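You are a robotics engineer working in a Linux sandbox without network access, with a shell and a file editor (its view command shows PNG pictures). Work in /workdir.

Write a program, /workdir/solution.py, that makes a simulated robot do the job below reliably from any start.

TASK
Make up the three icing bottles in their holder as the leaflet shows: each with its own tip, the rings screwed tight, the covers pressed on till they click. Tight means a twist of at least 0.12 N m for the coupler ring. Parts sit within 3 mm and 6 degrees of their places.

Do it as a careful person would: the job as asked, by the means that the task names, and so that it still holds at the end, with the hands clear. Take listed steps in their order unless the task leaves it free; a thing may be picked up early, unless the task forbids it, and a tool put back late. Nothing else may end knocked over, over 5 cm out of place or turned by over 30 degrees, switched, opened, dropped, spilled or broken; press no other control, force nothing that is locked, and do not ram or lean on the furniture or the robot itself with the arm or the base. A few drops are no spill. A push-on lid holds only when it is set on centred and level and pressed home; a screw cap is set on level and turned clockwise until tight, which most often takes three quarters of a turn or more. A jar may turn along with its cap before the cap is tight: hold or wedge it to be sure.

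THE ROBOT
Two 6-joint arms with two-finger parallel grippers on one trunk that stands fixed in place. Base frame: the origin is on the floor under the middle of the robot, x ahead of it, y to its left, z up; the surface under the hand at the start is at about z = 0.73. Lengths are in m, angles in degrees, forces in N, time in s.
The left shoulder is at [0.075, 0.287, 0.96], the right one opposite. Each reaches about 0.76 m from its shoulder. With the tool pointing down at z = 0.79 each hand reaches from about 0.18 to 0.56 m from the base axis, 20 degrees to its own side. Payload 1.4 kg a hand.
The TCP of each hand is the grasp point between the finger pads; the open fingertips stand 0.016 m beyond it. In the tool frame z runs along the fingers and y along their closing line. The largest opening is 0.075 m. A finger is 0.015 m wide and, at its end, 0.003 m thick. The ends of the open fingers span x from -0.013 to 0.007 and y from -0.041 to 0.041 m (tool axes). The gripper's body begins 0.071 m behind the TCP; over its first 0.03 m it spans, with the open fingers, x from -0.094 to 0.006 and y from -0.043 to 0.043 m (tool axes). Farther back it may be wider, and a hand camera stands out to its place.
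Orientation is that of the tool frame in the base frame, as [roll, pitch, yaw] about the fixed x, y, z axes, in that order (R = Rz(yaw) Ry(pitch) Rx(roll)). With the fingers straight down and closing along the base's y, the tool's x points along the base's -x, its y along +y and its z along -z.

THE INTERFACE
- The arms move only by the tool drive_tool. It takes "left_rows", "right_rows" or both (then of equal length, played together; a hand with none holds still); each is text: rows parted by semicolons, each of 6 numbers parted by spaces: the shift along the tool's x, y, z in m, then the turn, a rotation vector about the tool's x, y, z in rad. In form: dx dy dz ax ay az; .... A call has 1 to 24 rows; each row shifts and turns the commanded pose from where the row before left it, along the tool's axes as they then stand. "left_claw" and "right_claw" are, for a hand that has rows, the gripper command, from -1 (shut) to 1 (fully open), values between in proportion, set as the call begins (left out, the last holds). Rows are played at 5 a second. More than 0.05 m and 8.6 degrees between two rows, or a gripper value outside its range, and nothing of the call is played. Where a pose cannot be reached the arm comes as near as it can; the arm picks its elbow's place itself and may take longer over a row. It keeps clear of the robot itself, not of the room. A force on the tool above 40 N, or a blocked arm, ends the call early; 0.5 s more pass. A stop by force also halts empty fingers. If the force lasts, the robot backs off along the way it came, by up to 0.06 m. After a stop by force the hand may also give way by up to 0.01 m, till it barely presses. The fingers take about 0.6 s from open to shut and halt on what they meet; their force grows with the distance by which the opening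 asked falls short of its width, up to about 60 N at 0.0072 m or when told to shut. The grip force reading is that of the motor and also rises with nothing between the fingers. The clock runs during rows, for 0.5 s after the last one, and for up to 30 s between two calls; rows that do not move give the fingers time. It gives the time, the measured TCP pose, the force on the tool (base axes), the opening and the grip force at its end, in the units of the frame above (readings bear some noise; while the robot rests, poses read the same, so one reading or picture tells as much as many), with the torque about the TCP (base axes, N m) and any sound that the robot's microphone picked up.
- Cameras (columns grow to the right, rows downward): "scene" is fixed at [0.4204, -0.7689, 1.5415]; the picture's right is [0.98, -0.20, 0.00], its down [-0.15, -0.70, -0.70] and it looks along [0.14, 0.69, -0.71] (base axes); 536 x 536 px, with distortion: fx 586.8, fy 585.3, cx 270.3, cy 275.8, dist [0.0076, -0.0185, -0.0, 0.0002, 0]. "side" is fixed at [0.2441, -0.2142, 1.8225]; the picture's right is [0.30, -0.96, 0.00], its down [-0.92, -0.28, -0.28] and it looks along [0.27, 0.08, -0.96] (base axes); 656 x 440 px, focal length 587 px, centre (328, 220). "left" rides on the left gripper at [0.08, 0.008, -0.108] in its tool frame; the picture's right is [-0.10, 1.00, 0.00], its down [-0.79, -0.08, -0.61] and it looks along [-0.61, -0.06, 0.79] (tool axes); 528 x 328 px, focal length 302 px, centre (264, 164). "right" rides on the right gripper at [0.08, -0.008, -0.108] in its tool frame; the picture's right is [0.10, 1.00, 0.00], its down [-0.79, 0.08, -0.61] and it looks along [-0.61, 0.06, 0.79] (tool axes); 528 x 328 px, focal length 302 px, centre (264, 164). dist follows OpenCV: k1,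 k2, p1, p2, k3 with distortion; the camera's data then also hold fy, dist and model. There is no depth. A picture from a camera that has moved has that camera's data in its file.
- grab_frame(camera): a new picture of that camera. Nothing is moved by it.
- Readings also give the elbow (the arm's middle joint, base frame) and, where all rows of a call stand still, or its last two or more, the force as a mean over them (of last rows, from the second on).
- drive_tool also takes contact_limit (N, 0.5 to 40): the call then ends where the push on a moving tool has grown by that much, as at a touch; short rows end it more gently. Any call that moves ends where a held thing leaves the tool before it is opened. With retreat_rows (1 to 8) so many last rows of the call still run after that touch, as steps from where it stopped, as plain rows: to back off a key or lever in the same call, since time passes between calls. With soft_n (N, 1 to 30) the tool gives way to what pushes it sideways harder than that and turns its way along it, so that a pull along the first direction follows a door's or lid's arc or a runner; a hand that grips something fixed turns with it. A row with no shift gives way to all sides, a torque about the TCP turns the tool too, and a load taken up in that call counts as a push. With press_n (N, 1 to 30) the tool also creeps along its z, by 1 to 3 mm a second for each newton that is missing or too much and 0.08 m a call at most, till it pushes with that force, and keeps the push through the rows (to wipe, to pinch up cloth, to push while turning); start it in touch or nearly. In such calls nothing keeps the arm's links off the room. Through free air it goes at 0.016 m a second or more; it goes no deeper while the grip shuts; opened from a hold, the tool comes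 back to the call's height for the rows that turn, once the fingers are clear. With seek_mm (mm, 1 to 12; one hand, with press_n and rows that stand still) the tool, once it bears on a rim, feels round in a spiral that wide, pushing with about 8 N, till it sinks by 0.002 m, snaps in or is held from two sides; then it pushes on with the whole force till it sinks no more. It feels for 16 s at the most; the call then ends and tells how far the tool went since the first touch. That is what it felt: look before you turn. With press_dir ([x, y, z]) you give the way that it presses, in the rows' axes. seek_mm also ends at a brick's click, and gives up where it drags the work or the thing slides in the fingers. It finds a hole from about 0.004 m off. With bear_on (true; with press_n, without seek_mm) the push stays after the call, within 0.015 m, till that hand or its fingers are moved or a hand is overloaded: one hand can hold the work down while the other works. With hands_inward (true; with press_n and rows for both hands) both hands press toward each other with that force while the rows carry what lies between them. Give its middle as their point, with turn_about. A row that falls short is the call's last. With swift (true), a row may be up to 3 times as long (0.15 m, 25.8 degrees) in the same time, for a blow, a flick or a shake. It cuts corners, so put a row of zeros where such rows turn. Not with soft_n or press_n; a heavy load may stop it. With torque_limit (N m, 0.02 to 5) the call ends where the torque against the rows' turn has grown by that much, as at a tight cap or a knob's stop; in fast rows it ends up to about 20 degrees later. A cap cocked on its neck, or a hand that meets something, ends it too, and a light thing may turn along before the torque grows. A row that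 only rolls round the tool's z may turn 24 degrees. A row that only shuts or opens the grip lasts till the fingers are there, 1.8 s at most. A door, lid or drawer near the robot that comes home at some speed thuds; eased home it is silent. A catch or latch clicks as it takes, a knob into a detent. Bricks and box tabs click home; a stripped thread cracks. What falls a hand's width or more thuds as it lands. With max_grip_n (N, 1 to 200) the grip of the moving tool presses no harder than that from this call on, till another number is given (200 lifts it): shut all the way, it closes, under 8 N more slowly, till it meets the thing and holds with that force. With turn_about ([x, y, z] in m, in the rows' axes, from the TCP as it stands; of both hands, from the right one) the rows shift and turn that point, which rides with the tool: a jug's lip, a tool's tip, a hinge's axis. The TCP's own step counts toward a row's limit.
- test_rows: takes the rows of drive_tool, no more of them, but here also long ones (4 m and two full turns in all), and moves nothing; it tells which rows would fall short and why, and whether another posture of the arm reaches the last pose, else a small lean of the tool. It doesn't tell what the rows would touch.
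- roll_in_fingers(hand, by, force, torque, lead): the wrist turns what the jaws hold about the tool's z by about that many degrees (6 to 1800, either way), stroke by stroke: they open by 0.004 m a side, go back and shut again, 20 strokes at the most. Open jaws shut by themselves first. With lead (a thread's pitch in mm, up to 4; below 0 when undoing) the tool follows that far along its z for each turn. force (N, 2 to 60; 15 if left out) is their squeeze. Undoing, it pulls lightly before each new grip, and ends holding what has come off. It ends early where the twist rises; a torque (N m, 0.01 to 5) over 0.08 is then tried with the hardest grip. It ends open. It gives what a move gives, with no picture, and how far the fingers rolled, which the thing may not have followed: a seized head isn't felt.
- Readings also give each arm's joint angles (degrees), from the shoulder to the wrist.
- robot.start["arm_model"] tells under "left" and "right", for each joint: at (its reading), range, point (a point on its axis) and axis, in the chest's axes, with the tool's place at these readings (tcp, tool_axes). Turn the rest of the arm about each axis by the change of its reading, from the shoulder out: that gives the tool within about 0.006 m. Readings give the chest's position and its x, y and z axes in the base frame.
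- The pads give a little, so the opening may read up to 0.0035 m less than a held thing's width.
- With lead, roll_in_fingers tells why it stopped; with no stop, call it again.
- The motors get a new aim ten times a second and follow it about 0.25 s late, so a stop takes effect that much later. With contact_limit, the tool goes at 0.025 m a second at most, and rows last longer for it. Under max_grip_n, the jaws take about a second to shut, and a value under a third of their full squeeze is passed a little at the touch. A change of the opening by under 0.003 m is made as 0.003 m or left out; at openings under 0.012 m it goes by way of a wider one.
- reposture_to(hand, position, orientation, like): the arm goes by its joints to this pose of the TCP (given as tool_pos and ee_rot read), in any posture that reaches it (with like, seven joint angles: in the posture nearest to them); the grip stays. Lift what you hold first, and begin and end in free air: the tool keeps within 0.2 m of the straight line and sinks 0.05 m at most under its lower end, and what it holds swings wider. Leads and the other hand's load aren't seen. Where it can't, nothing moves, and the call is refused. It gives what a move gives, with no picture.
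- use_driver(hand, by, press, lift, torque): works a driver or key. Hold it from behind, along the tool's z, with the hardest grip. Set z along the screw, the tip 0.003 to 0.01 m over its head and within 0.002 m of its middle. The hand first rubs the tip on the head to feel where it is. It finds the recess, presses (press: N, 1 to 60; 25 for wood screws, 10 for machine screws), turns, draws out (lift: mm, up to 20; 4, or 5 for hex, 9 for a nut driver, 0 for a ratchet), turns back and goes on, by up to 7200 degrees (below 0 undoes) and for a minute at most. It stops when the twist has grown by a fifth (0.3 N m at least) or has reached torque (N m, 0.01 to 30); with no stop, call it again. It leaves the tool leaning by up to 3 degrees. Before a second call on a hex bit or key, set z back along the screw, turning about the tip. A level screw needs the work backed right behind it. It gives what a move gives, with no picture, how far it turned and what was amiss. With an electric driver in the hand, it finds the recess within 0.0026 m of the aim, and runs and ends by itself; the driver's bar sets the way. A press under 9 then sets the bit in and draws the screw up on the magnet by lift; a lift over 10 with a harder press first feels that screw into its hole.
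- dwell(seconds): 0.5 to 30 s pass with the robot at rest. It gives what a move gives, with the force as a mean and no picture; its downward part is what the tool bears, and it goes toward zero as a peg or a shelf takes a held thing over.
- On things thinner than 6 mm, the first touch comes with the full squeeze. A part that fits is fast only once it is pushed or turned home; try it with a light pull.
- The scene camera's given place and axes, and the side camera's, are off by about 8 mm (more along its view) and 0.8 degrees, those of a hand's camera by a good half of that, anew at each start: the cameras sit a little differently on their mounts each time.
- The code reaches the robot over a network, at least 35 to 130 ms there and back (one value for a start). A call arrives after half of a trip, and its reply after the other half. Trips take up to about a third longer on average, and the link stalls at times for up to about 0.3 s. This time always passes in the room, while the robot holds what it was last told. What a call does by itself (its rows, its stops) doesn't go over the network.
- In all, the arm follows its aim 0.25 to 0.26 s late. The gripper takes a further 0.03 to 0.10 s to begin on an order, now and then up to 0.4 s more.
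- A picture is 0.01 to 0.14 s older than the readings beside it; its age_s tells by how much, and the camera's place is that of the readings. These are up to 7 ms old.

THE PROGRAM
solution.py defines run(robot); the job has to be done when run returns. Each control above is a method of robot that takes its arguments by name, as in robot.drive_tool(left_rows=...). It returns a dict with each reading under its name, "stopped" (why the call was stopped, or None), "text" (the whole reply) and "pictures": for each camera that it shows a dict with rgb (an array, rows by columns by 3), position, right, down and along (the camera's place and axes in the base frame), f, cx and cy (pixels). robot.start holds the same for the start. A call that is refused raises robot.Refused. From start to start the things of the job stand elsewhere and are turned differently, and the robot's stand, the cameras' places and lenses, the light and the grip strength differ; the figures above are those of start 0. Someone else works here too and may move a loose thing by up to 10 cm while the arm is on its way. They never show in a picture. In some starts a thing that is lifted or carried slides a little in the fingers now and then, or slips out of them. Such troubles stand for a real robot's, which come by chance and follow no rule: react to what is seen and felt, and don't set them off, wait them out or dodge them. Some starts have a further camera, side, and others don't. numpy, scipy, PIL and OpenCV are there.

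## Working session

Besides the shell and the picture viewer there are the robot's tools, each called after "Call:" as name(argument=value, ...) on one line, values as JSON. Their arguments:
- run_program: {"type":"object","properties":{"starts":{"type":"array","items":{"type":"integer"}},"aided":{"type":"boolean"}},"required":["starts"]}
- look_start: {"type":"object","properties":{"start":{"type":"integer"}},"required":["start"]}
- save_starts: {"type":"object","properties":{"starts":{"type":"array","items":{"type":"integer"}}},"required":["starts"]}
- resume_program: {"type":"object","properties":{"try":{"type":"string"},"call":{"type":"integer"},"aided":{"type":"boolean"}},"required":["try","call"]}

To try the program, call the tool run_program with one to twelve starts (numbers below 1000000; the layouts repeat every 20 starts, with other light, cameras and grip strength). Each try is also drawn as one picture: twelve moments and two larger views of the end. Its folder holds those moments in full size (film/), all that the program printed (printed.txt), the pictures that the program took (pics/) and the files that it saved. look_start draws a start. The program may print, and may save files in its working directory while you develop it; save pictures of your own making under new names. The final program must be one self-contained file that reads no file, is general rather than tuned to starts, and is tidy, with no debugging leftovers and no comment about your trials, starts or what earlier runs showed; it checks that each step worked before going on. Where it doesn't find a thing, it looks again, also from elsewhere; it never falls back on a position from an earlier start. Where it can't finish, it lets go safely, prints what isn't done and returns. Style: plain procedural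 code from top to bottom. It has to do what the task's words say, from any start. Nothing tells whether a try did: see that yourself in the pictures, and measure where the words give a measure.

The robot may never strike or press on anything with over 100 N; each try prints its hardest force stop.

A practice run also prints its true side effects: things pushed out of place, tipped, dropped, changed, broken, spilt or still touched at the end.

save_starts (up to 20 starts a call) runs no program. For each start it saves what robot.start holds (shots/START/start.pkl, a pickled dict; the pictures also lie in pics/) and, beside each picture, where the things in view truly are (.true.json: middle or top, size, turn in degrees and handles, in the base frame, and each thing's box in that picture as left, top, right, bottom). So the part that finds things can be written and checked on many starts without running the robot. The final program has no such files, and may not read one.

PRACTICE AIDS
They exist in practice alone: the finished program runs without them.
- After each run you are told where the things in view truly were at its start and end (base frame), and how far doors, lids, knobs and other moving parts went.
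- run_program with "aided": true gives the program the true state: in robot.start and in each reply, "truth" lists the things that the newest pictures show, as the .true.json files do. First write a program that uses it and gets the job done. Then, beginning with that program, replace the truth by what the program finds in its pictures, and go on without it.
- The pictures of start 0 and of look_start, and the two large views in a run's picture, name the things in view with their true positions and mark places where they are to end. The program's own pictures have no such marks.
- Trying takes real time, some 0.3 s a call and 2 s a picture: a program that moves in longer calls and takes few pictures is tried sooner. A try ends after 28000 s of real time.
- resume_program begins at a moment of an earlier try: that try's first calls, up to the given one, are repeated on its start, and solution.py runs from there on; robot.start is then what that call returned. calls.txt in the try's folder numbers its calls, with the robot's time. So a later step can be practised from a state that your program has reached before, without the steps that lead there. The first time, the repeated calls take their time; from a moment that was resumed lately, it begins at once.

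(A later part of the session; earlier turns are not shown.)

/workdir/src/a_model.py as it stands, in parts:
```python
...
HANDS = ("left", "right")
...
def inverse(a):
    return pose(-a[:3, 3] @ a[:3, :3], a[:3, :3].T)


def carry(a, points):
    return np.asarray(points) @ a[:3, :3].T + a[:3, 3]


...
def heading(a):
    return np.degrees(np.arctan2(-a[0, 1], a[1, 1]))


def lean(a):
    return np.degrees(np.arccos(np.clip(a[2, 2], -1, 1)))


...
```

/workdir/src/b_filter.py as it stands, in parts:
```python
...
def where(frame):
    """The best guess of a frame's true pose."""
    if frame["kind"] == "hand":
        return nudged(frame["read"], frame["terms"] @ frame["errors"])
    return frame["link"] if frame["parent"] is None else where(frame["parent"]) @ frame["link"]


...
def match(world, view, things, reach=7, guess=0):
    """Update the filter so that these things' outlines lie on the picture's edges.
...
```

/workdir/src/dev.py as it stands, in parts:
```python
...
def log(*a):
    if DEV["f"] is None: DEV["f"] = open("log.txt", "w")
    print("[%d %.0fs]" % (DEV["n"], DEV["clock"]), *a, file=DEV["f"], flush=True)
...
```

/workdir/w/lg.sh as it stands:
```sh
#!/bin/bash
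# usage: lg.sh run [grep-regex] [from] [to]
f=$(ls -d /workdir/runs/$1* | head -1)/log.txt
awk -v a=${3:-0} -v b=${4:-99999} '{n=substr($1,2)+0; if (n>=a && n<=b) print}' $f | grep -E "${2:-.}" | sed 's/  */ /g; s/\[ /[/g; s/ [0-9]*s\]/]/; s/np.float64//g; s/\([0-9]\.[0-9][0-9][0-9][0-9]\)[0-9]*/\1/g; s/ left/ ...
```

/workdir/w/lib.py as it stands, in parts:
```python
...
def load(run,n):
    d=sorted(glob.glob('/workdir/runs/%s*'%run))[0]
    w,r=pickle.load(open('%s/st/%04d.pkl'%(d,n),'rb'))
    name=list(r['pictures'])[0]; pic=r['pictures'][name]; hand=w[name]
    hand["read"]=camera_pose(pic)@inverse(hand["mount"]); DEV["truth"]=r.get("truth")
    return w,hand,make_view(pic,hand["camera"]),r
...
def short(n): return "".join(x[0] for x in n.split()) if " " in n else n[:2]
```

View /workdir/w/m.png

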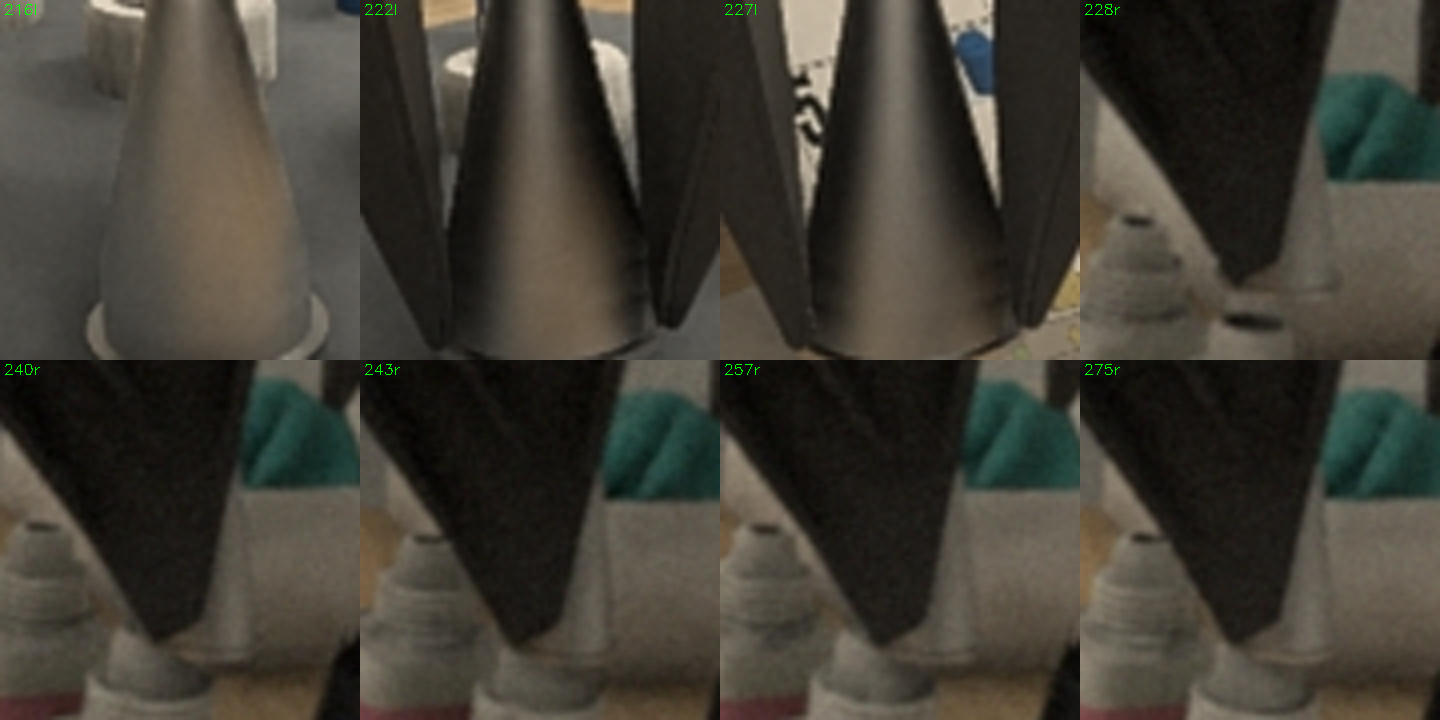

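```bash
cd /workdir && cat > w/t16.py <<'E'
exec(open('/workdir/w/lib.py').read())
import re
# true-est of the held thing along / across the heading / up, at each look while held
for run in sys.argv[1:]:
  for d in sorted(glob.glob('/workdir/runs/%s*'%run)):
    L=open(d+'/log.txt').read().split('\n'); out=[]; cur=None
    for i,l in enumerate(L):
        m=re.match(r'\[(\d+) \d+s\] look (take|put) (\w+)',l)
        if 'PART' in l: cur=[l.split('PART ')[1].split(' cp')[0]]; out.append(cur)
        if m and 'true-est' in L[i+1]:
            w=pickle.load(open(d+'/st/%04d.pkl'%int(m[1]),'rb'))[0]
            h=[w[n] for n in HANDS if w[n]["held"]]
            if not h: continue
            e=np.array(L[i+1].split('true-est [')[1].split(']')[0].split(),float); a=np.radians(heading(where(h[0])))
            cur.append((int(m[1]),np.array([e[0]*np.cos(a)+e[1]*np.sin(a),-e[0]*np.sin(a)+e[1]*np.cos(a),e[2]]),int(L[i+1].split('tilt ')[1]),float(L[i+1].split('lean ')[1].split()[0])))
    print(d[-10:],' '.join('%s:%+.0f>%+.0f%s'%(short(c[0]),c[1][1][0],c[min(4,len(c)-1)][1][0],'(t%d)'%max(x[2] for x in c[1:5]) if max(x[2] for x in c[1:5])>2 else '') for c in out if len(c)>1))
E
python3 w/t16.py 019 023; W=190 w/lg.sh 023_start7 . 250 285 | cut -c1-170 | head -32
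```

```text
019_start0 yb:-2>+1 gb:-1>-0 pb:-1>-0 bt:+1>+1 st:+1>+1 gt:+1>+0 r1:-0>+0 r3:+0>+1 r2:-1>+0 c3:+1>+0 c1:+1>+1 c2:+0>+2(t5)
019_start3 yb:-2>-2 gb:-1>-1 pb:-1>+0 bt:+2>+0 st:+4>-0 gt:+1>+0 r2:+1>+1 r3:+1>+0 r1:-0>-1 c2:-0>-1 c1:+0>-0 c3:-1>+0
023_start1 yb:-1>+0 gb:-1>-1 pb:-1>-0 bt:+2>+1 st:+1>+0 gt:-1>+0 r2:+1>+0 r3:-0>+1 r1:-1>+0 c3:+1>-0 c1:+0>+0 c2:+0>-0
023_start2 yb:-2>-1(t3) gb:-1>-1 pb:-0>-1 bt:+1>-0 st:+2>+1 gt:-0>-0 r3:+0>+0 r2:+0>-0 r1:-1>+0 c3:+1>-0 c2:+0>+0 c1:+1>-1
023_start4 yb:-1>-1 gb:-0>-1 pb:-1>-1 bt:+1>+1 st:+4>+5 gt:+6>+4 r3:+0>+0 r2:+1>+0 r1:+0>+0
023_start5 yb:-2>-0 gb:-1>-1 pb:-1>-0 bt:+1>+1 st:+2>+2 gt:+2>-0 r2:+2>-0 r1:+1>+0 r3:+0>-0 c2:+1>+0 c1:+0>+0 c3:+1>-0
023_start6 yb:-2>-2 gb:-1>-1 pb:-1>-0 bt:+1>+0 st:+0>-0(t3) gt:+1>+1 r2:+0>-0 r3:-0>+0 r1:-1>-3 c3:+1>-1 c1:+0>-0 c2:+0>-0
023_start7 yb:-1>-1 gb:-0>-1 pb:-1>-1 bt:+2>-0 st:-5>-1(t7) gt:+5>+4 r3:+0>-0 r2:+0>+1 r1:-2>+0 c3:+1>+0 c2:+1>+1 c1:+1>+0
023_start8 yb:-2>+0 gb:-1>-1 pb:-1>-1 bt:-0>+0 st:+3>+1(t4) gt:+2>+1 r3:+1>+0 r1:+0>+0 r2:-1>-0 c3:-1>-1 c2:-1>-0 c1:-1>-1
023_start9 yb:-0>-0 gb:-1>-1 pb:-0>-1 bt:+1>+0 st:+3>+2 gt:+4>+0 r1:+1>+0 r3:+1>+0 r2:-2>-0 c3:+1>-1 c2:+0>-1 c1:+1>-1
[251] look sits_right L [-0.7 -0.9 -0.5] [0.1 0.1 -0.1] ho:76 bo:85 r2:77 r3:82 c2:92 c3:92 yb:75 bt:82 gb:65 st:58 pb:71 0.7s
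[251] st est [531.3 34.8 866.5] lean 0.9 true-est [0.7 -0.8 1.5] yaw -92.0 tilt 0
[252] look sits_right R [-2. -0.2 0.3] [0. 0. -0.] ho:67 bo:83 bt:73 gb:75 st:71 pb:77 0.9s
[252] st est [531.6 34.7 866.4] lean 0.9 true-est [0.4 -0.7 1.6] yaw -92.0 tilt 0
[252] sits_right (2) silver tip True [-0.3 -0.2 -0.7] [0.7 -0.7 -0. ]
[252] PART gold tip cp 252
[254] plan_carry (0) gold tip ('right', np.int64(45), np.int64(40), np.int64(30))
[257] look take R [-1.2 -0.1 1.2] [-0.1 -0. -0.1] ho:79 bo:84 yb:79 bt:43 gt:72 0.7s
[257] gt est [596.8 -150.1 758.8] lean 0.0 true-est [0.2 0.1 0.2] yaw -90.0 tilt 0
[259] look take R [-1.1 -0.3 0.8] [0. -0.1 0. ] ho:83 bo:85 r2:90 r3:89 yb:90 gt:73 1.1s
[259] gt est [596.7 -150.4 758.7] lean 0.0 true-est [0.3 0.4 0.3] yaw -90.0 tilt 0
[262] settle (2) R at [589.6 -159.7 757. ] yaw 39.9 lean 134.9 miss [-0.2 -0.3 -0.9] [0.1 0.2 0.1] lag [-1.7 1.5 -4.2] [0. 0.1 0.6] F [1.3, -0.4, -0.3] w 47.8 g 0.1
[263] set_jaws (1) R at [589.8 -158.7 756.3] yaw 40.4 lean 134.6 lag [-1.8 0.5 -3.5] [-0.1 0.5 0.2] F [-0.5, 0.2, 1.1] w 22.9 g 5.6
[265] look take R [-1.6 0.1 -0.1] [0. -0. 0.] ho:86 bo:87 r2:92 r3:87 yb:91 gt:77 0.7s
[265] gt est [594.3 -149.8 768.1] lean 2.3 true-est [3.7 3.8 -0.1] yaw -84.0 tilt 1
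[267] look put R [-0.6 0.5 -4.2] [-0.3 0.4 0.5] bo:83 st:79 pb:67 gt:77 1.0s
[267] gt est [531.5 116.8 892.5] lean 0.8 true-est [3.5 3.2 0.5] yaw -93.0 tilt 2
[268] watch (1) [491.6 241.5 945.9] yaw -69.8 lean 130.3
[270] look put R [-1.2 -0. -0.1] [-0.2 -0.1 0.2] bo:85 gb:38 st:68 pb:71 gt:74 1.0s
[270] gt est [531.2 115.4 884.4] lean 0.7 true-est [2.8 2.6 0.6] yaw -94.0 tilt 2
[271] look put L [0.4 -0.2 -0.1] [0.3 -0.1 0.3] ho:61 bo:83 r1:77 r2:85 c1:91 c2:92 yb:77 gb:80 st:60 pb:71 gt:35 1.4s
[271] gt est [530.6 115. 884.5] lean 0.4 true-est [3.4 3. 0.5] yaw -94.0 tilt 2
[274] settle (3) R at [527.4 108.7 879.2] yaw 29.9 lean 134.0 miss [-0.3 -0. 0.7] [0.3 0. 0.1] lag [0.6 -0. -2.6] [0.3 0.3 -0.2] F [-1.1, -0.3, -1.1] w 22.9 g 6.4
[280] lower (6) bearing 16.3 R at [529. 110.6 875.9] yaw 30.0 lean 133.1 miss [-1.9 -1.9 -18. ] [-0.7 0.6 -0. ] lag [-5.9 -6.7 -16.9] [-2. 1.9 0.2] F [0.4, 0.8, 2.8] w 22
[281] look put R [-1.5 0.8 -0.2] [-0.1 -0. 0.2] bo:86 gb:30 st:76 pb:70 gt:75 1.2s
[281] gt est [534.1 118.5 879.2] lean 0.8 true-est [3.9 3.5 -0.2] yaw -94.0 tilt 1
[282] look put L [0.2 -0.6 0.4] [-0. -0.1 0.1] ho:62 bo:83 r1:76 r2:84 c1:90 c2:91 yb:76 gb:79 st:68 pb:73 gt:38 1.9s
[282] gt est [534. 118.5 879.2] lean 1.0 true-est [4. 3.5 -0.2] yaw -94.0 tilt 1
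[284] look put R [-1. 0.4 -1.2] [-0. 0.4 -0.1] bo:83 gb:30 st:82 pb:70 gt:75 1.3s
[284] gt est [532. 116.4 883.3] lean 0.9 true-est [4. 2.6 0.7] yaw -94.0 tilt 1
[285] look put L [0.2 -0.6 0.4] [-0.1 -0. 0. ] ho:61 bo:83 r1:75 r2:84 c1:91 c2:89 yb:76 gb:79 st:67 pb:73 gt:36 1.6s
[285] gt est [531.8 116.3 883. ] lean 1.0 true-est [4.2 2.7 1. ] yaw -94.0 tilt 1
```

```bash
cd /workdir && cat > w/t17.py <<'E'
exec(open('/workdir/w/lib.py').read())
import re
rows=[]
for run in sys.argv[1:]:
  for d in sorted(glob.glob('/workdir/runs/%s*'%run)):
    L=open(d+'/log.txt').read().split('\n'); prev=None
    for i,l in enumerate(L):
        m=re.match(r'\[(\d+) \d+s\] look take (\w+)',l)
        if m and 'true-est' in L[i+1]:
            w=pickle.load(open(d+'/st/%04d.pkl'%int(m[1]),'rb'))[0]; h=w[m[2]]
            if not h["held"] or h["held"]["kind"]!="tip": continue
            t=h["held"]; corner=carry(inverse(t["link"]),np.array([5,0,16])/1000)*1000
            e=np.array(L[i+1].split('true-est [')[1].split(']')[0].split(),float); a=np.radians(heading(where(h)))
            rows.append((corner[2],short(t["name"]),180-lean(where(h)),e[0]*np.cos(a)+e[1]*np.sin(a),h["width"]*1000,L[i+1].split('yaw')[1],d[-10:]))
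for r in sorted(rows): print("corner %.1f %s tilt %.0f shift %+.1f w %.1f yaw%s %s"%r)
E
python3 w/t17.py 019 023
```

```text
corner 1.3 gt tilt 45 shift +3.7 w 22.8 yaw -85.0 tilt 0 023_start9
corner 2.2 st tilt 29 shift +1.6 w 23.3 yaw -97.0 tilt 1 023_start5
corner 2.6 gt tilt 45 shift +6.0 w 22.0 yaw -106.0 tilt 0 023_start4
corner 3.0 st tilt 29 shift +3.3 w 23.2 yaw -97.0 tilt 0 023_start9
corner 3.1 gt tilt 40 shift +2.8 w 25.8 yaw -84.0 tilt 1 023_start8
corner 3.1 bt tilt 24 shift +0.7 w 23.2 yaw -91.0 tilt 1 019_start0
corner 3.2 st tilt 29 shift +0.9 w 25.8 yaw -73.0 tilt 1 019_start0
corner 3.3 st tilt 29 shift +1.1 w 23.6 yaw -91.0 tilt 1 023_start1
corner 3.3 st tilt 34 shift +4.5 w 22.7 yaw -99.0 tilt 1 023_start4
corner 3.4 st tilt 25 shift +1.8 w 23.5 yaw -93.0 tilt 1 023_start4
corner 3.4 gt tilt 40 shift +1.1 w 23.1 yaw -90.0 tilt 0 023_start6
corner 3.4 gt tilt 44 shift -0.1 w 23.2 yaw -91.0 tilt 1 023_start2
corner 3.4 gt tilt 45 shift +1.4 w 23.5 yaw -91.0 tilt 0 019_start0
corner 3.5 st tilt 29 shift +2.5 w 25.8 yaw -107.0 tilt 1 023_start2
corner 3.5 gt tilt 45 shift +5.3 w 22.9 yaw -84.0 tilt 1 023_start7
corner 3.8 bt tilt 19 shift +0.5 w 23.1 yaw -90.0 tilt 1 023_start6
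corner 3.9 bt tilt 25 shift +1.0 w 23.2 yaw -90.0 tilt 0 023_start4
corner 3.9 gt tilt 45 shift +2.4 w 22.4 yaw -101.0 tilt 2 023_start5
corner 4.0 gt tilt 40 shift -0.8 w 22.4 yaw -103.0 tilt 0 023_start1
corner 4.1 bt tilt 24 shift +1.1 w 23.2 yaw -91.0 tilt 0 023_start2
corner 4.2 bt tilt 24 shift +0.6 w 23.2 yaw -90.0 tilt 1 023_start5
corner 4.2 gt tilt 39 shift +1.7 w 22.4 yaw -100.0 tilt 0 023_start8
corner 4.2 gt tilt 19 shift +0.6 w 23.5 yaw -93.0 tilt 1 023_start7
corner 4.3 bt tilt 24 shift +1.6 w 23.5 yaw -90.0 tilt 1 023_start7
corner 4.5 bt tilt 25 shift +1.5 w 23.6 yaw -90.0 tilt 0 023_start1
corner 4.6 bt tilt 19 shift +2.0 w 22.7 yaw -101.0 tilt 1 019_start3
corner 4.6 gt tilt 44 shift +1.0 w 22.4 yaw -99.0 tilt 1 019_start3
corner 4.7 st tilt 29 shift +2.9 w 22.8 yaw -79.0 tilt 1 023_start8
corner 4.7 bt tilt 25 shift +0.6 w 23.1 yaw -90.0 tilt 1 023_start9
corner 4.9 bt tilt 19 shift -0.0 w 23.2 yaw -91.0 tilt 1 023_start8
corner 5.0 st tilt 29 shift +3.8 w 22.4 yaw -105.0 tilt 1 019_start3
corner 5.1 st tilt 29 shift +0.1 w 23.7 yaw -89.0 tilt 1 023_start6
corner 5.2 st tilt 30 shift -4.8 w 22.6 yaw -100.0 tilt 1 023_start7
```

```bash
cd /workdir && ls && wc -l src/*.py && cat mk.sh && cat src/a_model.py
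```

```text
__pycache__
mk.sh
old
pics
runs
shots
solution.py
src
start0
w
  182 src/a_model.py
  357 src/b_filter.py
  160 src/c_move.py
  168 src/d_look.py
  167 src/d_plan.py
   49 src/dev.py
  387 src/e_work.py
   24 src/exp1.py
   81 src/exp2.py
   15 src/exp3.py
   74 src/hooks.py
    9 src/run1.py
   17 src/run2.py
    7 src/run3.py
   31 src/run4.py
   14 src/run5.py
   19 src/run6.py
   17 src/run7.py
 1778 total
#!/bin/bash
# mk.sh final | dev [checkpoint [steps]]
cd /workdir/src; F="a_model.py b_filter.py c_move.py d_look.py d_plan.py e_work.py"
if [ "$1" = final ]; then cat $F > ../solution.py; else cat $F dev.py hooks.py > ../solution.py; echo "RESUME = '${2:+/workdir/runs/$2}'; STEPS = ${3:-0}" >> ../solution.py; fi
python3 -m py_compile ../solution.py && python3 -m pyflakes ../solution.py 2>/dev/null | head
"""Make up three icing bottles in their holder.

The hand cameras match outlines of the known parts to the edges in their pictures. One filter
holds where every part is and how far each arm truly lies from its readings.
"""
import itertools
import re

import cv2
import numpy as np
from scipy.spatial.transform import Rotation

HANDS = ("left", "right")
UP = np.array([0.0, 0.0, 1.0])
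TABLE = 0.73

# The leaflet: each bottle's tip, and the bottle's pocket counted leftward from the middle one.
LEAFLET = {"yellow": ("black", -1), "green": ("silver", 0), "pink": ("gold", 1)}

# ---------------------------------------------------------------- shapes (mm)

# Turned parts: (height, half flat side, radius, is a visible line), from the foot up the outside.
PROFILES = {
    "bottle": [(0, 13.5, 0, 0), (0, 13.5, 8.3, 0), (71.7, 13.5, 8.3, 1), (79.8, 13.5, 8.3, 0),
               (86.8, 0, 17, 0), (86.9, 0, 14.3, 0), (99, 0, 14.3, 0), (99, 0, 10, 0),
               (108.5, 0, 9, 0), (110.5, 0, 7.8, 0), (110.5, 0, 5.7, 1), (100, 0, 5.7, 0)],
    "tip": [(0, 0, 0, 0), (0, 0, 14.2, 0), (1.5, 0, 14.1, 0), (1.6, 0, 12.4, 0), (10, 0, 11.7, 0),
            (41.7, 0, 4, 0), (41.7, 0, 3.2, 1), (40, 0, 3.2, 0)],
    "ring": [(0, 0, 15.5, 0), (0, 0, 18.7, 0), (13.2, 0, 18.8, 0), (16.2, 0, 17.1, 0),
             (16.2, 0, 12.8, 1), (13, 0, 12.8, 0)],
    "cover": [(0, 0, 0, 0), (0, 0, 10.1, 0), (16.3, 0, 9.9, 0), (19.8, 0, 7.8, 0), (19.8, 0, 0, 0)],
}
HOLDER = (42, 128, 45)  # half depth, half length, height
POCKET_PITCH, POCKET_HALF, POCKET_FLOOR = 82, 23.3, 9
DOT_RADIUS, DOT_HEIGHT = 10, 23.2
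BOARD = (118.8, 368.5, 8)
# A finger's outline in the tool frame: (x, distance out from its pad, z).
FINGER = np.array([(-39, 0, -24.6), (-6.9, 0, 14.4), (5, 0, 16), (5.9, 2.7, 16),
                   (6, 7.6, -11.5), (6.3, 20.5, -42.9)])
RADII = {"holder": 42, "bottle": 22, "tip": 13, "ring": 19, "cover": 10}
# Balls that hold each kind: (height of the centre, radius).
BALLS = {"holder": (23, 137), "bottle": (55, 63), "tip": (20, 26), "ring": (8, 21),
         "cover": (10, 16), "hand": (-60, 130), "board": (0, 0)}


# ---------------------------------------------------------------- poses

def pose(position=(0, 0, 0), turn=(0, 0, 0)):
    """The 4x4 pose of a position and a rotation vector or matrix."""
    out = np.eye(4)
    out[:3, :3] = turn if np.ndim(turn) == 2 else cv2.Rodrigues(np.array(turn, float))[0]
    out[:3, 3] = position
    return out


def inverse(a):
    return pose(-a[:3, 3] @ a[:3, :3], a[:3, :3].T)


def carry(a, points):
    return np.asarray(points) @ a[:3, :3].T + a[:3, 3]


def nudged(a, twist):
    """Pose a, shifted and turned about its own origin along the base axes."""
    return pose(a[:3, 3] + twist[:3], pose(turn=twist[3:])[:3, :3] @ a[:3, :3])


def gap(a, b):
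    """The twist that nudges pose a to pose b."""
    turn = Rotation.from_matrix(b[:3, :3] @ a[:3, :3].T).as_rotvec()
    return np.r_[b[:3, 3] - a[:3, 3], turn]


def raised(a, height):
    return pose(UP * height) @ a


def spun(degrees):
    return pose(turn=UP * np.radians(degrees))


def tool_at(position, yaw, tilt):
    """A tool that heads along yaw, its fingers tilted forward from straight down (degrees)."""
    down = pose(turn=(0, np.pi - np.radians(tilt), 0))
    return pose(position) @ spun(yaw) @ down


def heading(a):
    return np.degrees(np.arctan2(-a[0, 1], a[1, 1]))


def lean(a):
    return np.degrees(np.arccos(np.clip(a[2, 2], -1, 1)))


def norm(a):
    return np.linalg.norm(a, axis=-1)


# ---------------------------------------------------------------- outlines and solids

def turned_mesh(kind, sides=48):
    angle = (np.arange(sides) + 0.5) * 2 * np.pi / sides
    circle = np.c_[np.cos(angle), np.sin(angle)]
    return np.array([np.c_[flat * np.sign(circle) + radius * circle, np.full(sides, z)]
                     for z, flat, radius, _ in PROFILES[kind]])


MESHES = {kind: turned_mesh(kind) for kind in PROFILES}


def rectangle(y, half_x, half_y, z):
    return np.array([(sx * half_x, y + sy * half_y, z)
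                     for sx, sy in ((-1, -1), (1, -1), (1, 1), (-1, 1))], float)


def outline(thing, eye):
    """Both ends of the lines that a thing may show to an eye, in its own frame (mm)."""
    kind = thing["kind"]
    if kind in PROFILES:
        here = MESHES[kind]
        beside = np.roll(here, -1, 1)
        normal = np.cross(beside[1:] - here[:-1], here[1:] - beside[:-1])
        middle = (here[1:] + here[:-1] + beside[1:] + beside[:-1]) / 4
        facing = (normal * (eye - middle)).sum(2) > 0
        marked = np.array([row[3] for row in PROFILES[kind][1:-1]], bool)[:, None]
        along = facing != np.roll(facing, 1, 1)
        around = (facing[1:] != facing[:-1]) | (marked & facing[1:])
        return (np.r_[here[:-1][along], here[1:-1][around]],
                np.r_[here[1:][along], beside[1:-1][around]])
    if kind == "hand":
        fingers = [(FINGER + (0, thing["width"] * 500, 0)) * (1, side, 1) for side in (-1, 1)]
        return np.vstack([f[:-1] for f in fingers]), np.vstack([f[1:] for f in fingers])
    if kind == "board":
        start = rectangle(0, *BOARD)
        end = np.roll(start, -1, 0)
        middle = (start + end)[:, :2] / 2
        near = (middle * (eye[:2] - middle)).sum(1) > 0
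        drop = np.outer(near, UP * BOARD[2])
        return start - drop, end - drop
    loops = [rectangle(0, *HOLDER[:2], 0), rectangle(0, *HOLDER)]
    angle = np.arange(24) * np.pi / 12
    for y in (-POCKET_PITCH, 0, POCKET_PITCH):
        loops.append(rectangle(y, POCKET_HALF, POCKET_HALF, HOLDER[2]))
        loops.append(np.c_[np.full(24, -HOLDER[0] - 0.3), y + DOT_RADIUS * np.cos(angle),
                           DOT_HEIGHT + DOT_RADIUS * np.sin(angle)])
    return (np.vstack(loops + loops[:1]),
            np.vstack([np.roll(loop, -1, 0) for loop in loops] + loops[1:2]))


def least(*values):
    return np.min(np.broadcast_arrays(*values), axis=0)


def depth_inside(thing, points):
    """About how deep points of a thing's own frame lie in it; negative outside (mm)."""
    kind = thing["kind"]
    x, y, z = np.abs(points[..., 0]), np.abs(points[..., 1]), points[..., 2]
    if kind == "hand":
        x, out = points[..., 0], y - thing["width"] * 500
        thick = np.interp(z, (-60, -43, -11.5, 16), (27, 22, 8, 3))
        finger = least(out, thick - out, 6.5 - x, 16.5 - z, z + 75, (x + 20 - 0.85 * z) * 0.76,
                       x + 90)
        rack = least(8 - x, x + 94, np.maximum(45, thing["width"] * 500 + 27) - y, -52 - z, z + 101)
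        wrist = least(40 - np.hypot(x + 45, y), -100 - z, z + 250)
        stalk = least(7 - np.hypot(y, z + 108), x, 80 - x)
        camera = 24 - np.sqrt((x - 86) ** 2 + y ** 2 + (z + 116) ** 2)
        return np.max([finger, rack, wrist, stalk, camera], axis=0)
    if kind == "board":
        return least(BOARD[0] - x, BOARD[1] - y, BOARD[2] - z)
    if kind == "holder":
        pocket = np.maximum(x, np.minimum(y, np.abs(y - POCKET_PITCH))) - POCKET_HALF
        return least(HOLDER[0] - x, HOLDER[1] - y, z, HOLDER[2] - z,
                     np.maximum(pocket, POCKET_FLOOR - z))
    rows = np.array(PROFILES[kind], float)
    side = rows[1:np.argmax(rows[:, 0]) + 1]
    heights = side[:, 0] + np.arange(len(side)) * 1e-3
    flat, radius = np.interp(z, heights, side[:, 1]), np.interp(z, heights, side[:, 2])
    wall = radius - np.hypot(np.maximum(x - flat, 0), np.maximum(y - flat, 0))
    hole = np.hypot(x, y) - rows[-1, 2] if kind == "ring" else np.inf
    return least(wall, z, heights[-1] - z, hole)
```

```bash
cd /workdir && cat src/b_filter.py
```

```text
# ---------------------------------------------------------------- the arms

JOINTS = [0, 1, 3, 4, 5, 6]  # the third entry of the readings is no joint


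def arm_chain(hand, angles):
    """The tool pose at these joint angles, and its twist for a radian of each joint."""
    moved, points, axes = hand["chest"], [], []
    for point, axis, change in zip(hand["points"], hand["axes"], np.radians(angles - hand["zero"])):
        points.append(carry(moved, point))
        axes.append(moved[:3, :3] @ axis)
        turn = pose(turn=axis * change)
        turn[:3, 3] = point - turn[:3, :3] @ point
        moved = moved @ turn
    tool = moved @ hand["tool"]
    return tool, np.r_[np.cross(axes, tool[:3, 3] - np.array(points)).T, np.array(axes).T]


def solve_arm(hand, goal, angles=None, bend=25):
    """Joint angles that put the tool at the goal with the elbow bent at least so far, or None."""
    angles = hand["zero"] if angles is None else angles
    low, high = hand["limits"].T.copy()
    low[2] = bend
    for _ in range(20):
        tool, jacobian = arm_chain(hand, angles)
        miss = gap(tool, goal)
        if norm(miss[:3]) < 3e-4 and norm(miss[3:]) < 2e-3:
            return angles
        step = np.linalg.solve(jacobian.T @ jacobian + 1e-5 * np.eye(6), jacobian.T @ miss)
        step *= min(1, 0.4 / np.abs(step).max())
        angles = np.clip(angles + np.degrees(step), low, high)
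    return None


def error_terms(hand, angles):
    """How the unknowns of an arm twist its tool: joint zeros, wrist, stand and passing play."""
    tool, jacobian = arm_chain(hand, angles)
    return np.hstack([jacobian, np.kron(np.eye(2), tool[:3, :3]), np.eye(6), np.eye(6)])


# ---------------------------------------------------------------- the filter

def spread(shift, turn):
    """Variances of a pose from its spread in mm and in degrees, each one value or three."""
    return np.r_[np.ones(3) * shift / 1000, np.ones(3) * np.radians(turn)] ** 2


PLAY = spread(0.9, 0.25)
ARM_DOUBT = np.r_[np.radians([0.6, 0.7, 0.7, 1.3, 1.3, 1.3]) ** 2,
                  spread(3, (1.2, 1.2, 2.5)), spread(4, 0.5), PLAY]


def add_frame(world, variances, **frame):
    """Enter a hand, camera or thing, with its unknowns, in the filter."""
    size = len(world["doubt"])
    frame["slots"] = np.arange(size, size + len(variances))
    world["doubt"] = np.pad(world["doubt"], (0, len(variances)))
    world["doubt"][frame["slots"], frame["slots"]] = variances
    world["frames"].append(frame)
    return frame


def attach(world, thing, parent, link, variances):
    """Say anew where a thing is on its parent (None for the base), and how surely."""
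    thing.update(parent=parent, link=link, known=True)
    slots = thing["slots"]
    world["doubt"][slots] = world["doubt"][:, slots] = 0
    world["doubt"][slots, slots] = variances


def loosen(world, thing, variances):
    world["doubt"][thing["slots"], thing["slots"]] += variances


def where(frame):
    """The best guess of a frame's true pose."""
    if frame["kind"] == "hand":
        return nudged(frame["read"], frame["terms"] @ frame["errors"])
    return frame["link"] if frame["parent"] is None else where(frame["parent"]) @ frame["link"]


def sensitivity(world, frame):
    """The twist of a frame about the base origin for a unit of each unknown."""
    out = np.zeros((6, len(world["doubt"])))
    while frame is not None:
        at = where(frame)
        is_hand = frame["kind"] == "hand"
        own = frame["terms"] if is_hand else np.kron(np.eye(2), at[:3, :3])
        out[:, frame["slots"]] = np.r_[own[:3] + np.cross(at[:3, 3], own[3:].T).T, own[3:]]
        frame = None if is_hand else frame["parent"]
    return out


def correct(world, change):
    for frame in world["frames"]:
        step = change[frame["slots"]]
        if frame["kind"] == "hand":
            frame["errors"] = frame["errors"] + step
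        else:
            frame["link"] = frame["link"] @ pose(step[:3], step[3:])


def snapshot(world):
    return [dict(frame) for frame in world["frames"]], world["doubt"].copy()


def restore(world, saved):
    for frame, old in zip(world["frames"], saved[0]):
        frame.update(old)
    world["doubt"] = saved[1].copy()


def known_things(world):
    return [frame for frame in world["frames"] if frame.get("known")]


def standing_things(world):
    return [thing for thing in known_things(world)
            if thing["parent"] is None or thing["parent"]["kind"] != "hand"]


# ---------------------------------------------------------------- pictures

CHANNELS = np.float32([[0.33, 0.33, 0.33], [1, -1, 0], [0.5, 0.5, -1]]).T


def camera_pose(picture):
    axes = np.array([picture["right"], picture["down"], picture["along"]]).T
    return pose(picture["position"], Rotation.from_matrix(axes).as_matrix())


def make_view(picture, camera):
    smooth = cv2.GaussianBlur(picture["rgb"].astype(np.float32), (0, 0), 0.6)
    return {"camera": camera, "image": smooth, "focal": picture["f"],
            "centre": np.array([picture["cx"], picture["cy"]]) - 0.5}


def project(view, eye, points):
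    local = carry(inverse(eye), points)
    return local[..., :2] / np.maximum(local[..., 2:], 1e-3) * view["focal"] + view["centre"]


def in_picture(view, pixels):
    size = view["image"].shape[1::-1]
    return ((pixels > 2) & (pixels < np.subtract(size, 3))).all(-1)


def covered_by(thing, at, eye, points, margin):
    """Which points a thing at this pose covers, seen from the eye, by more than a margin (mm)."""
    length = norm(eye[:3, 3] - points)
    ray = (eye[:3, 3] - points) / length[:, None]
    height, radius = np.array(BALLS[thing["kind"]]) / 1000
    offset = carry(at, UP * height) - points
    nearest = (offset * ray).sum(1)
    half = np.sqrt(np.maximum(radius ** 2 - norm(offset) ** 2 + nearest ** 2, 0))
    first, last = np.maximum(nearest - half, 0.001), np.minimum(nearest + half, length - 0.04)
    covered = first < last
    if covered.any():
        steps = np.linspace(0, 1, min(60, int(radius / 0.0012))) ** 1.5
        along = first[covered, None] + (last - first)[covered, None] * steps
        inside = carry(inverse(at), points[covered, None] + along[..., None] * ray[covered, None])
        covered[covered.copy()] = depth_inside(thing, inside * 1000).max(1) > margin
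    return covered


def hidden(world, eye, points, own=None):
    """Which points are covered, seen from the eye, by the known things or by a hand."""
    covered = np.zeros(len(points), bool)
    for thing in known_things(world) + [world[name] for name in HANDS]:
        if thing is not own or thing["kind"] != "hand":
            margin = 0.15 if thing is own else -0.8 if thing["kind"] == "hand" else 0
            rest = ~covered
            covered[rest] = covered_by(thing, where(thing), eye, points[rest], margin)
    return covered


def outline_points(view, eye, thing, at, spacing=2.5):
    """Points and directions along a thing's outline, about evenly spaced in the picture."""
    start, end = (carry(at, ends / 1000)
                  for ends in outline(thing, carry(inverse(at), eye[:3, 3]) * 1000))
    length = norm(project(view, eye, start) - project(view, eye, end))
    length = np.minimum(length, norm(end - start) * (400 if thing["kind"] == "board" else 5000))
    total = np.r_[0, np.cumsum(length)]
    marks = np.arange(spacing / 2, total[-1], spacing)
    line = np.searchsorted(total, marks) - 1
    run = (end - start)[line]
    points = start[line] + run * ((marks - total[line]) / length[line])[:, None]
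    return points, run / norm(run)[:, None]


def visible_outline(world, view, thing):
    """The part of a thing's outline that the picture should show, in the thing's own frame."""
    eye, at = where(view["camera"]), where(thing)
    points, runs = outline_points(view, eye, thing, at)
    keep = in_picture(view, project(view, eye, points)) & (carry(inverse(eye), points)[:, 2] > 0.04)
    keep[keep] = ~hidden(world, eye, points[keep], thing)
    return carry(inverse(at), points[keep]), runs[keep] @ at[:3, :3]


def pixels_and_normals(view, eye, points, runs):
    pixels = project(view, eye, points)
    along = project(view, eye, points + runs * 1e-4) - pixels
    along /= norm(along)[..., None] + 1e-12
    return pixels, along[..., ::-1] * (-1, 1)


def faintest_edge(thing):
    """The contrast at which an edge of this thing half counts: silver mirrors what is around it."""
    return 0.03 if thing["name"] == "silver tip" else 0.06


def nearest_edges(view, pixels, normals, reach, faintest):
    """For each pixel, how far along its normal the likeliest edge lies, and how clear it is."""
    far = np.ceil(2.5 * reach) + 1
    steps = np.arange(-far, far + 0.1, 0.5)
    colours = 0
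    for aside in (-1, 0, 1):
        spots = pixels + aside * normals[:, ::-1] * (1, -1)
        spots = (spots[:, None] + steps[:, None] * normals[:, None]).astype(np.float32)
        colours = colours + cv2.remap(view["image"], spots, None, cv2.INTER_LINEAR,
                                      borderMode=cv2.BORDER_REPLICATE) / 3
    slope = norm((colours[:, 2:] - colours[:, :-2]) @ CHANNELS)
    contrast = (slope / (colours[:, 1:-1].mean(2) + 25))[:, 1:-1] ** 2
    before, here, after = slope[:, :-2], slope[:, 1:-1], slope[:, 2:]
    clear = contrast / (contrast + faintest ** 2) * ((here >= after) & (here > before))
    offset = steps[2:-2] + 0.25 * np.clip(
        (before - after) / np.minimum(before - 2 * here + after, -1e-6), -1, 1)
    best = np.arange(len(pixels)), (clear * np.exp(-0.5 * (offset / reach) ** 2)).argmax(1)
    return offset[best], clear[best]


def outline_slack(eye, points, pixels):
    """How far, as a twist, an outline may mislead: blur makes a thing seem nearer or farther."""
    middle = points.mean(0)
    about = np.eye(6)
    about[:3, 3:] = np.cross(np.eye(3), middle)
    size = norm(pixels - pixels.mean(0)).mean()
    ray = np.r_[middle - eye[:3, 3], 0, 0, 0] * (0.006 + 0.45 / size)
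    turn = 0.15 + 20 / size
    return about @ np.diag(spread(0.15, turn)) @ about.T + np.outer(ray, ray)


def measure(world, view, thing, fit, first_reach):
    """Find the edges near a thing's outline, and how they depend on the filter's unknowns."""
    eye, at = where(view["camera"]), where(thing)
    points, runs = carry(at, fit["shown"][0]), fit["shown"][1] @ at[:3, :3].T
    points = points + fit["off"][:3] + np.cross(fit["off"][3:], points)
    pixels, normals = pixels_and_normals(view, eye, points, runs)
    local = carry(inverse(eye), points)
    pull = normals * view["focal"] / local[:, 2:]
    pull = np.c_[pull, -(pull * local[:, :2]).sum(1) / local[:, 2]] @ eye[:3, :3].T
    rows = np.c_[pull, np.cross(points, pull)]
    twist = sensitivity(world, thing) - sensitivity(world, view["camera"])
    slack = outline_slack(eye, points, pixels) * (thing["kind"] != "hand")
    unsure = np.sqrt(((rows @ (twist @ world["doubt"] @ twist.T + slack)) * rows).sum(1).mean())
    reach = max(1, 0.7 * fit["reach"]) if "reach" in fit else np.clip(unsure, 1.5, first_reach)
    offset, clear = nearest_edges(view, pixels, normals, reach, faintest_edge(thing))
    fit.update(rows=rows, twist=twist, slack=slack, reach=reach, clear=clear,
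               offset=offset + rows @ fit["off"], share=np.mean(clear * np.exp(-0.5 * offset ** 2)))


def match(world, view, things, reach=7, guess=0):
    """Update the filter so that these things' outlines lie on the picture's edges.

    Gives for each thing that is in sight the share of its outline that does, and its length.
    """
    prior, total = world["doubt"], np.zeros(len(world["doubt"])) + guess
    correct(world, total)
    fits = {thing["name"]: {"off": np.zeros(6)} for thing in things}
    for turn in range(7):
        seen = {}
        for thing in things:
            fit = fits[thing["name"]]
            if turn % 3 == 0:
                fit["shown"] = visible_outline(world, view, thing)
            if len(fit["shown"][0]) >= 8:
                measure(world, view, thing, fit, reach)
                seen[thing["name"]] = fit
        step = np.zeros_like(total)
        for _ in range(3):
            weight, push = np.zeros_like(prior), np.zeros_like(total)
            for fit in seen.values():
                rows, twist, noise = fit["rows"], fit["twist"], fit["reach"]
                miss = (fit["offset"] - rows @ (twist @ step + fit["off"])) / noise
                weighted = rows.T * fit["clear"] / (1 + 2 * miss ** 2) ** 2 / (1.2 * noise) ** 2
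                weighted = np.linalg.solve(np.eye(6) + weighted @ rows @ fit["slack"], weighted)
                fit["weighted"] = weighted
                weight += twist.T @ (weighted @ rows) @ twist
                push += twist.T @ (weighted @ fit["offset"])
            gain = np.linalg.solve(np.eye(len(prior)) + prior @ weight, prior)
            step = gain @ (push + weight @ total) - total
            for fit in seen.values():
                left = fit["offset"] - fit["rows"] @ (fit["twist"] @ step)
                fit["off"] = fit["slack"] @ (fit["weighted"] @ left)
        correct(world, step)
        total += step
    world["doubt"] = (gain + gain.T) / 2
    return {name: (fit["share"], len(fit["offset"])) for name, fit in seen.items()}


def overall(fits, things=None):
    """The share of all the outlines, or of these things' outlines, that lies on edges."""
    names = fits if things is None else [thing["name"] for thing in things]
    chosen = [fits[name] for name in names if name in fits]
    return sum(share * size for share, size in chosen) / (sum(size for _, size in chosen) + 1e-9)


def edge_map(view, blur, faintest=0.06):
    """How strongly each pixel's edge runs, by doubled direction."""
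    across, down = (cv2.Sobel(view["image"], cv2.CV_32F, *axis) / 8 @ CHANNELS
                    for axis in ((1, 0), (0, 1)))
    xx, yy, xy = (across ** 2).sum(2), (down ** 2).sum(2), (across * down).sum(2)
    scale = xx + yy + (0.8 * faintest * (view["image"].mean(2) + 25)) ** 2
    return cv2.GaussianBlur(np.dstack([xx - yy, 2 * xy]) / scale[..., None], (0, 0), blur)


def read_map(image, pixels):
    column = np.clip(np.rint(pixels[..., 0]), 0, image.shape[1] - 1).astype(int)
    row = np.clip(np.rint(pixels[..., 1]), 0, image.shape[0] - 1).astype(int)
    return image[row, column]


def edge_scores(view, edges, eye, points, runs, shifts):
    """How well an outline meets the edges for each of many shifts in space."""
    normals = pixels_and_normals(view, eye, points, runs)[1]
    doubled = np.c_[normals[:, 0] ** 2 - normals[:, 1] ** 2, 2 * normals.prod(1)]
    pixels = project(view, eye, points + shifts.reshape(len(shifts), -1, 3))
    return ((read_map(edges, pixels) * doubled).sum(2) * in_picture(view, pixels)).mean(1)


def grid(*ranges):
    return np.array(list(itertools.product(*ranges)), float)


def rough_guess(world, view, things):
    """A change of the unknowns that brings these things, moving as one, near their edges."""
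    eye = where(view["camera"])
    shown = [(where(thing), *visible_outline(world, view, thing)) for thing in things]
    points = np.vstack([carry(at, local) for at, local, _ in shown])
    runs = np.vstack([along @ at[:3, :3].T for at, _, along in shown])
    if len(points) < 8:
        return 0
    some = slice(None, None, len(points) // 250 + 1)
    points, runs = points[some], runs[some]
    twist = sensitivity(world, things[0]) - sensitivity(world, view["camera"])
    doubt = twist @ world["doubt"] @ twist.T + 1e-12 * np.eye(6)
    chance, middle, spreads = np.random.default_rng(0), np.zeros(6), doubt * 2
    for blur in (5, 4, 3, 2, 1.5):
        tried = chance.multivariate_normal(middle, spreads, 1000, check_valid="ignore")
        shifts = tried[:, None, :3] + np.cross(tried[:, None, 3:], points)
        edges = edge_map(view, blur, faintest_edge(things[0]))
        scores = edge_scores(view, edges, eye, points, runs, shifts)
        best = tried[np.argsort(scores)[-25:]]
        middle, spreads = best.mean(0), np.cov(best.T) + 0.1 * spreads
    return world["doubt"] @ twist.T @ np.linalg.solve(doubt, middle)
```

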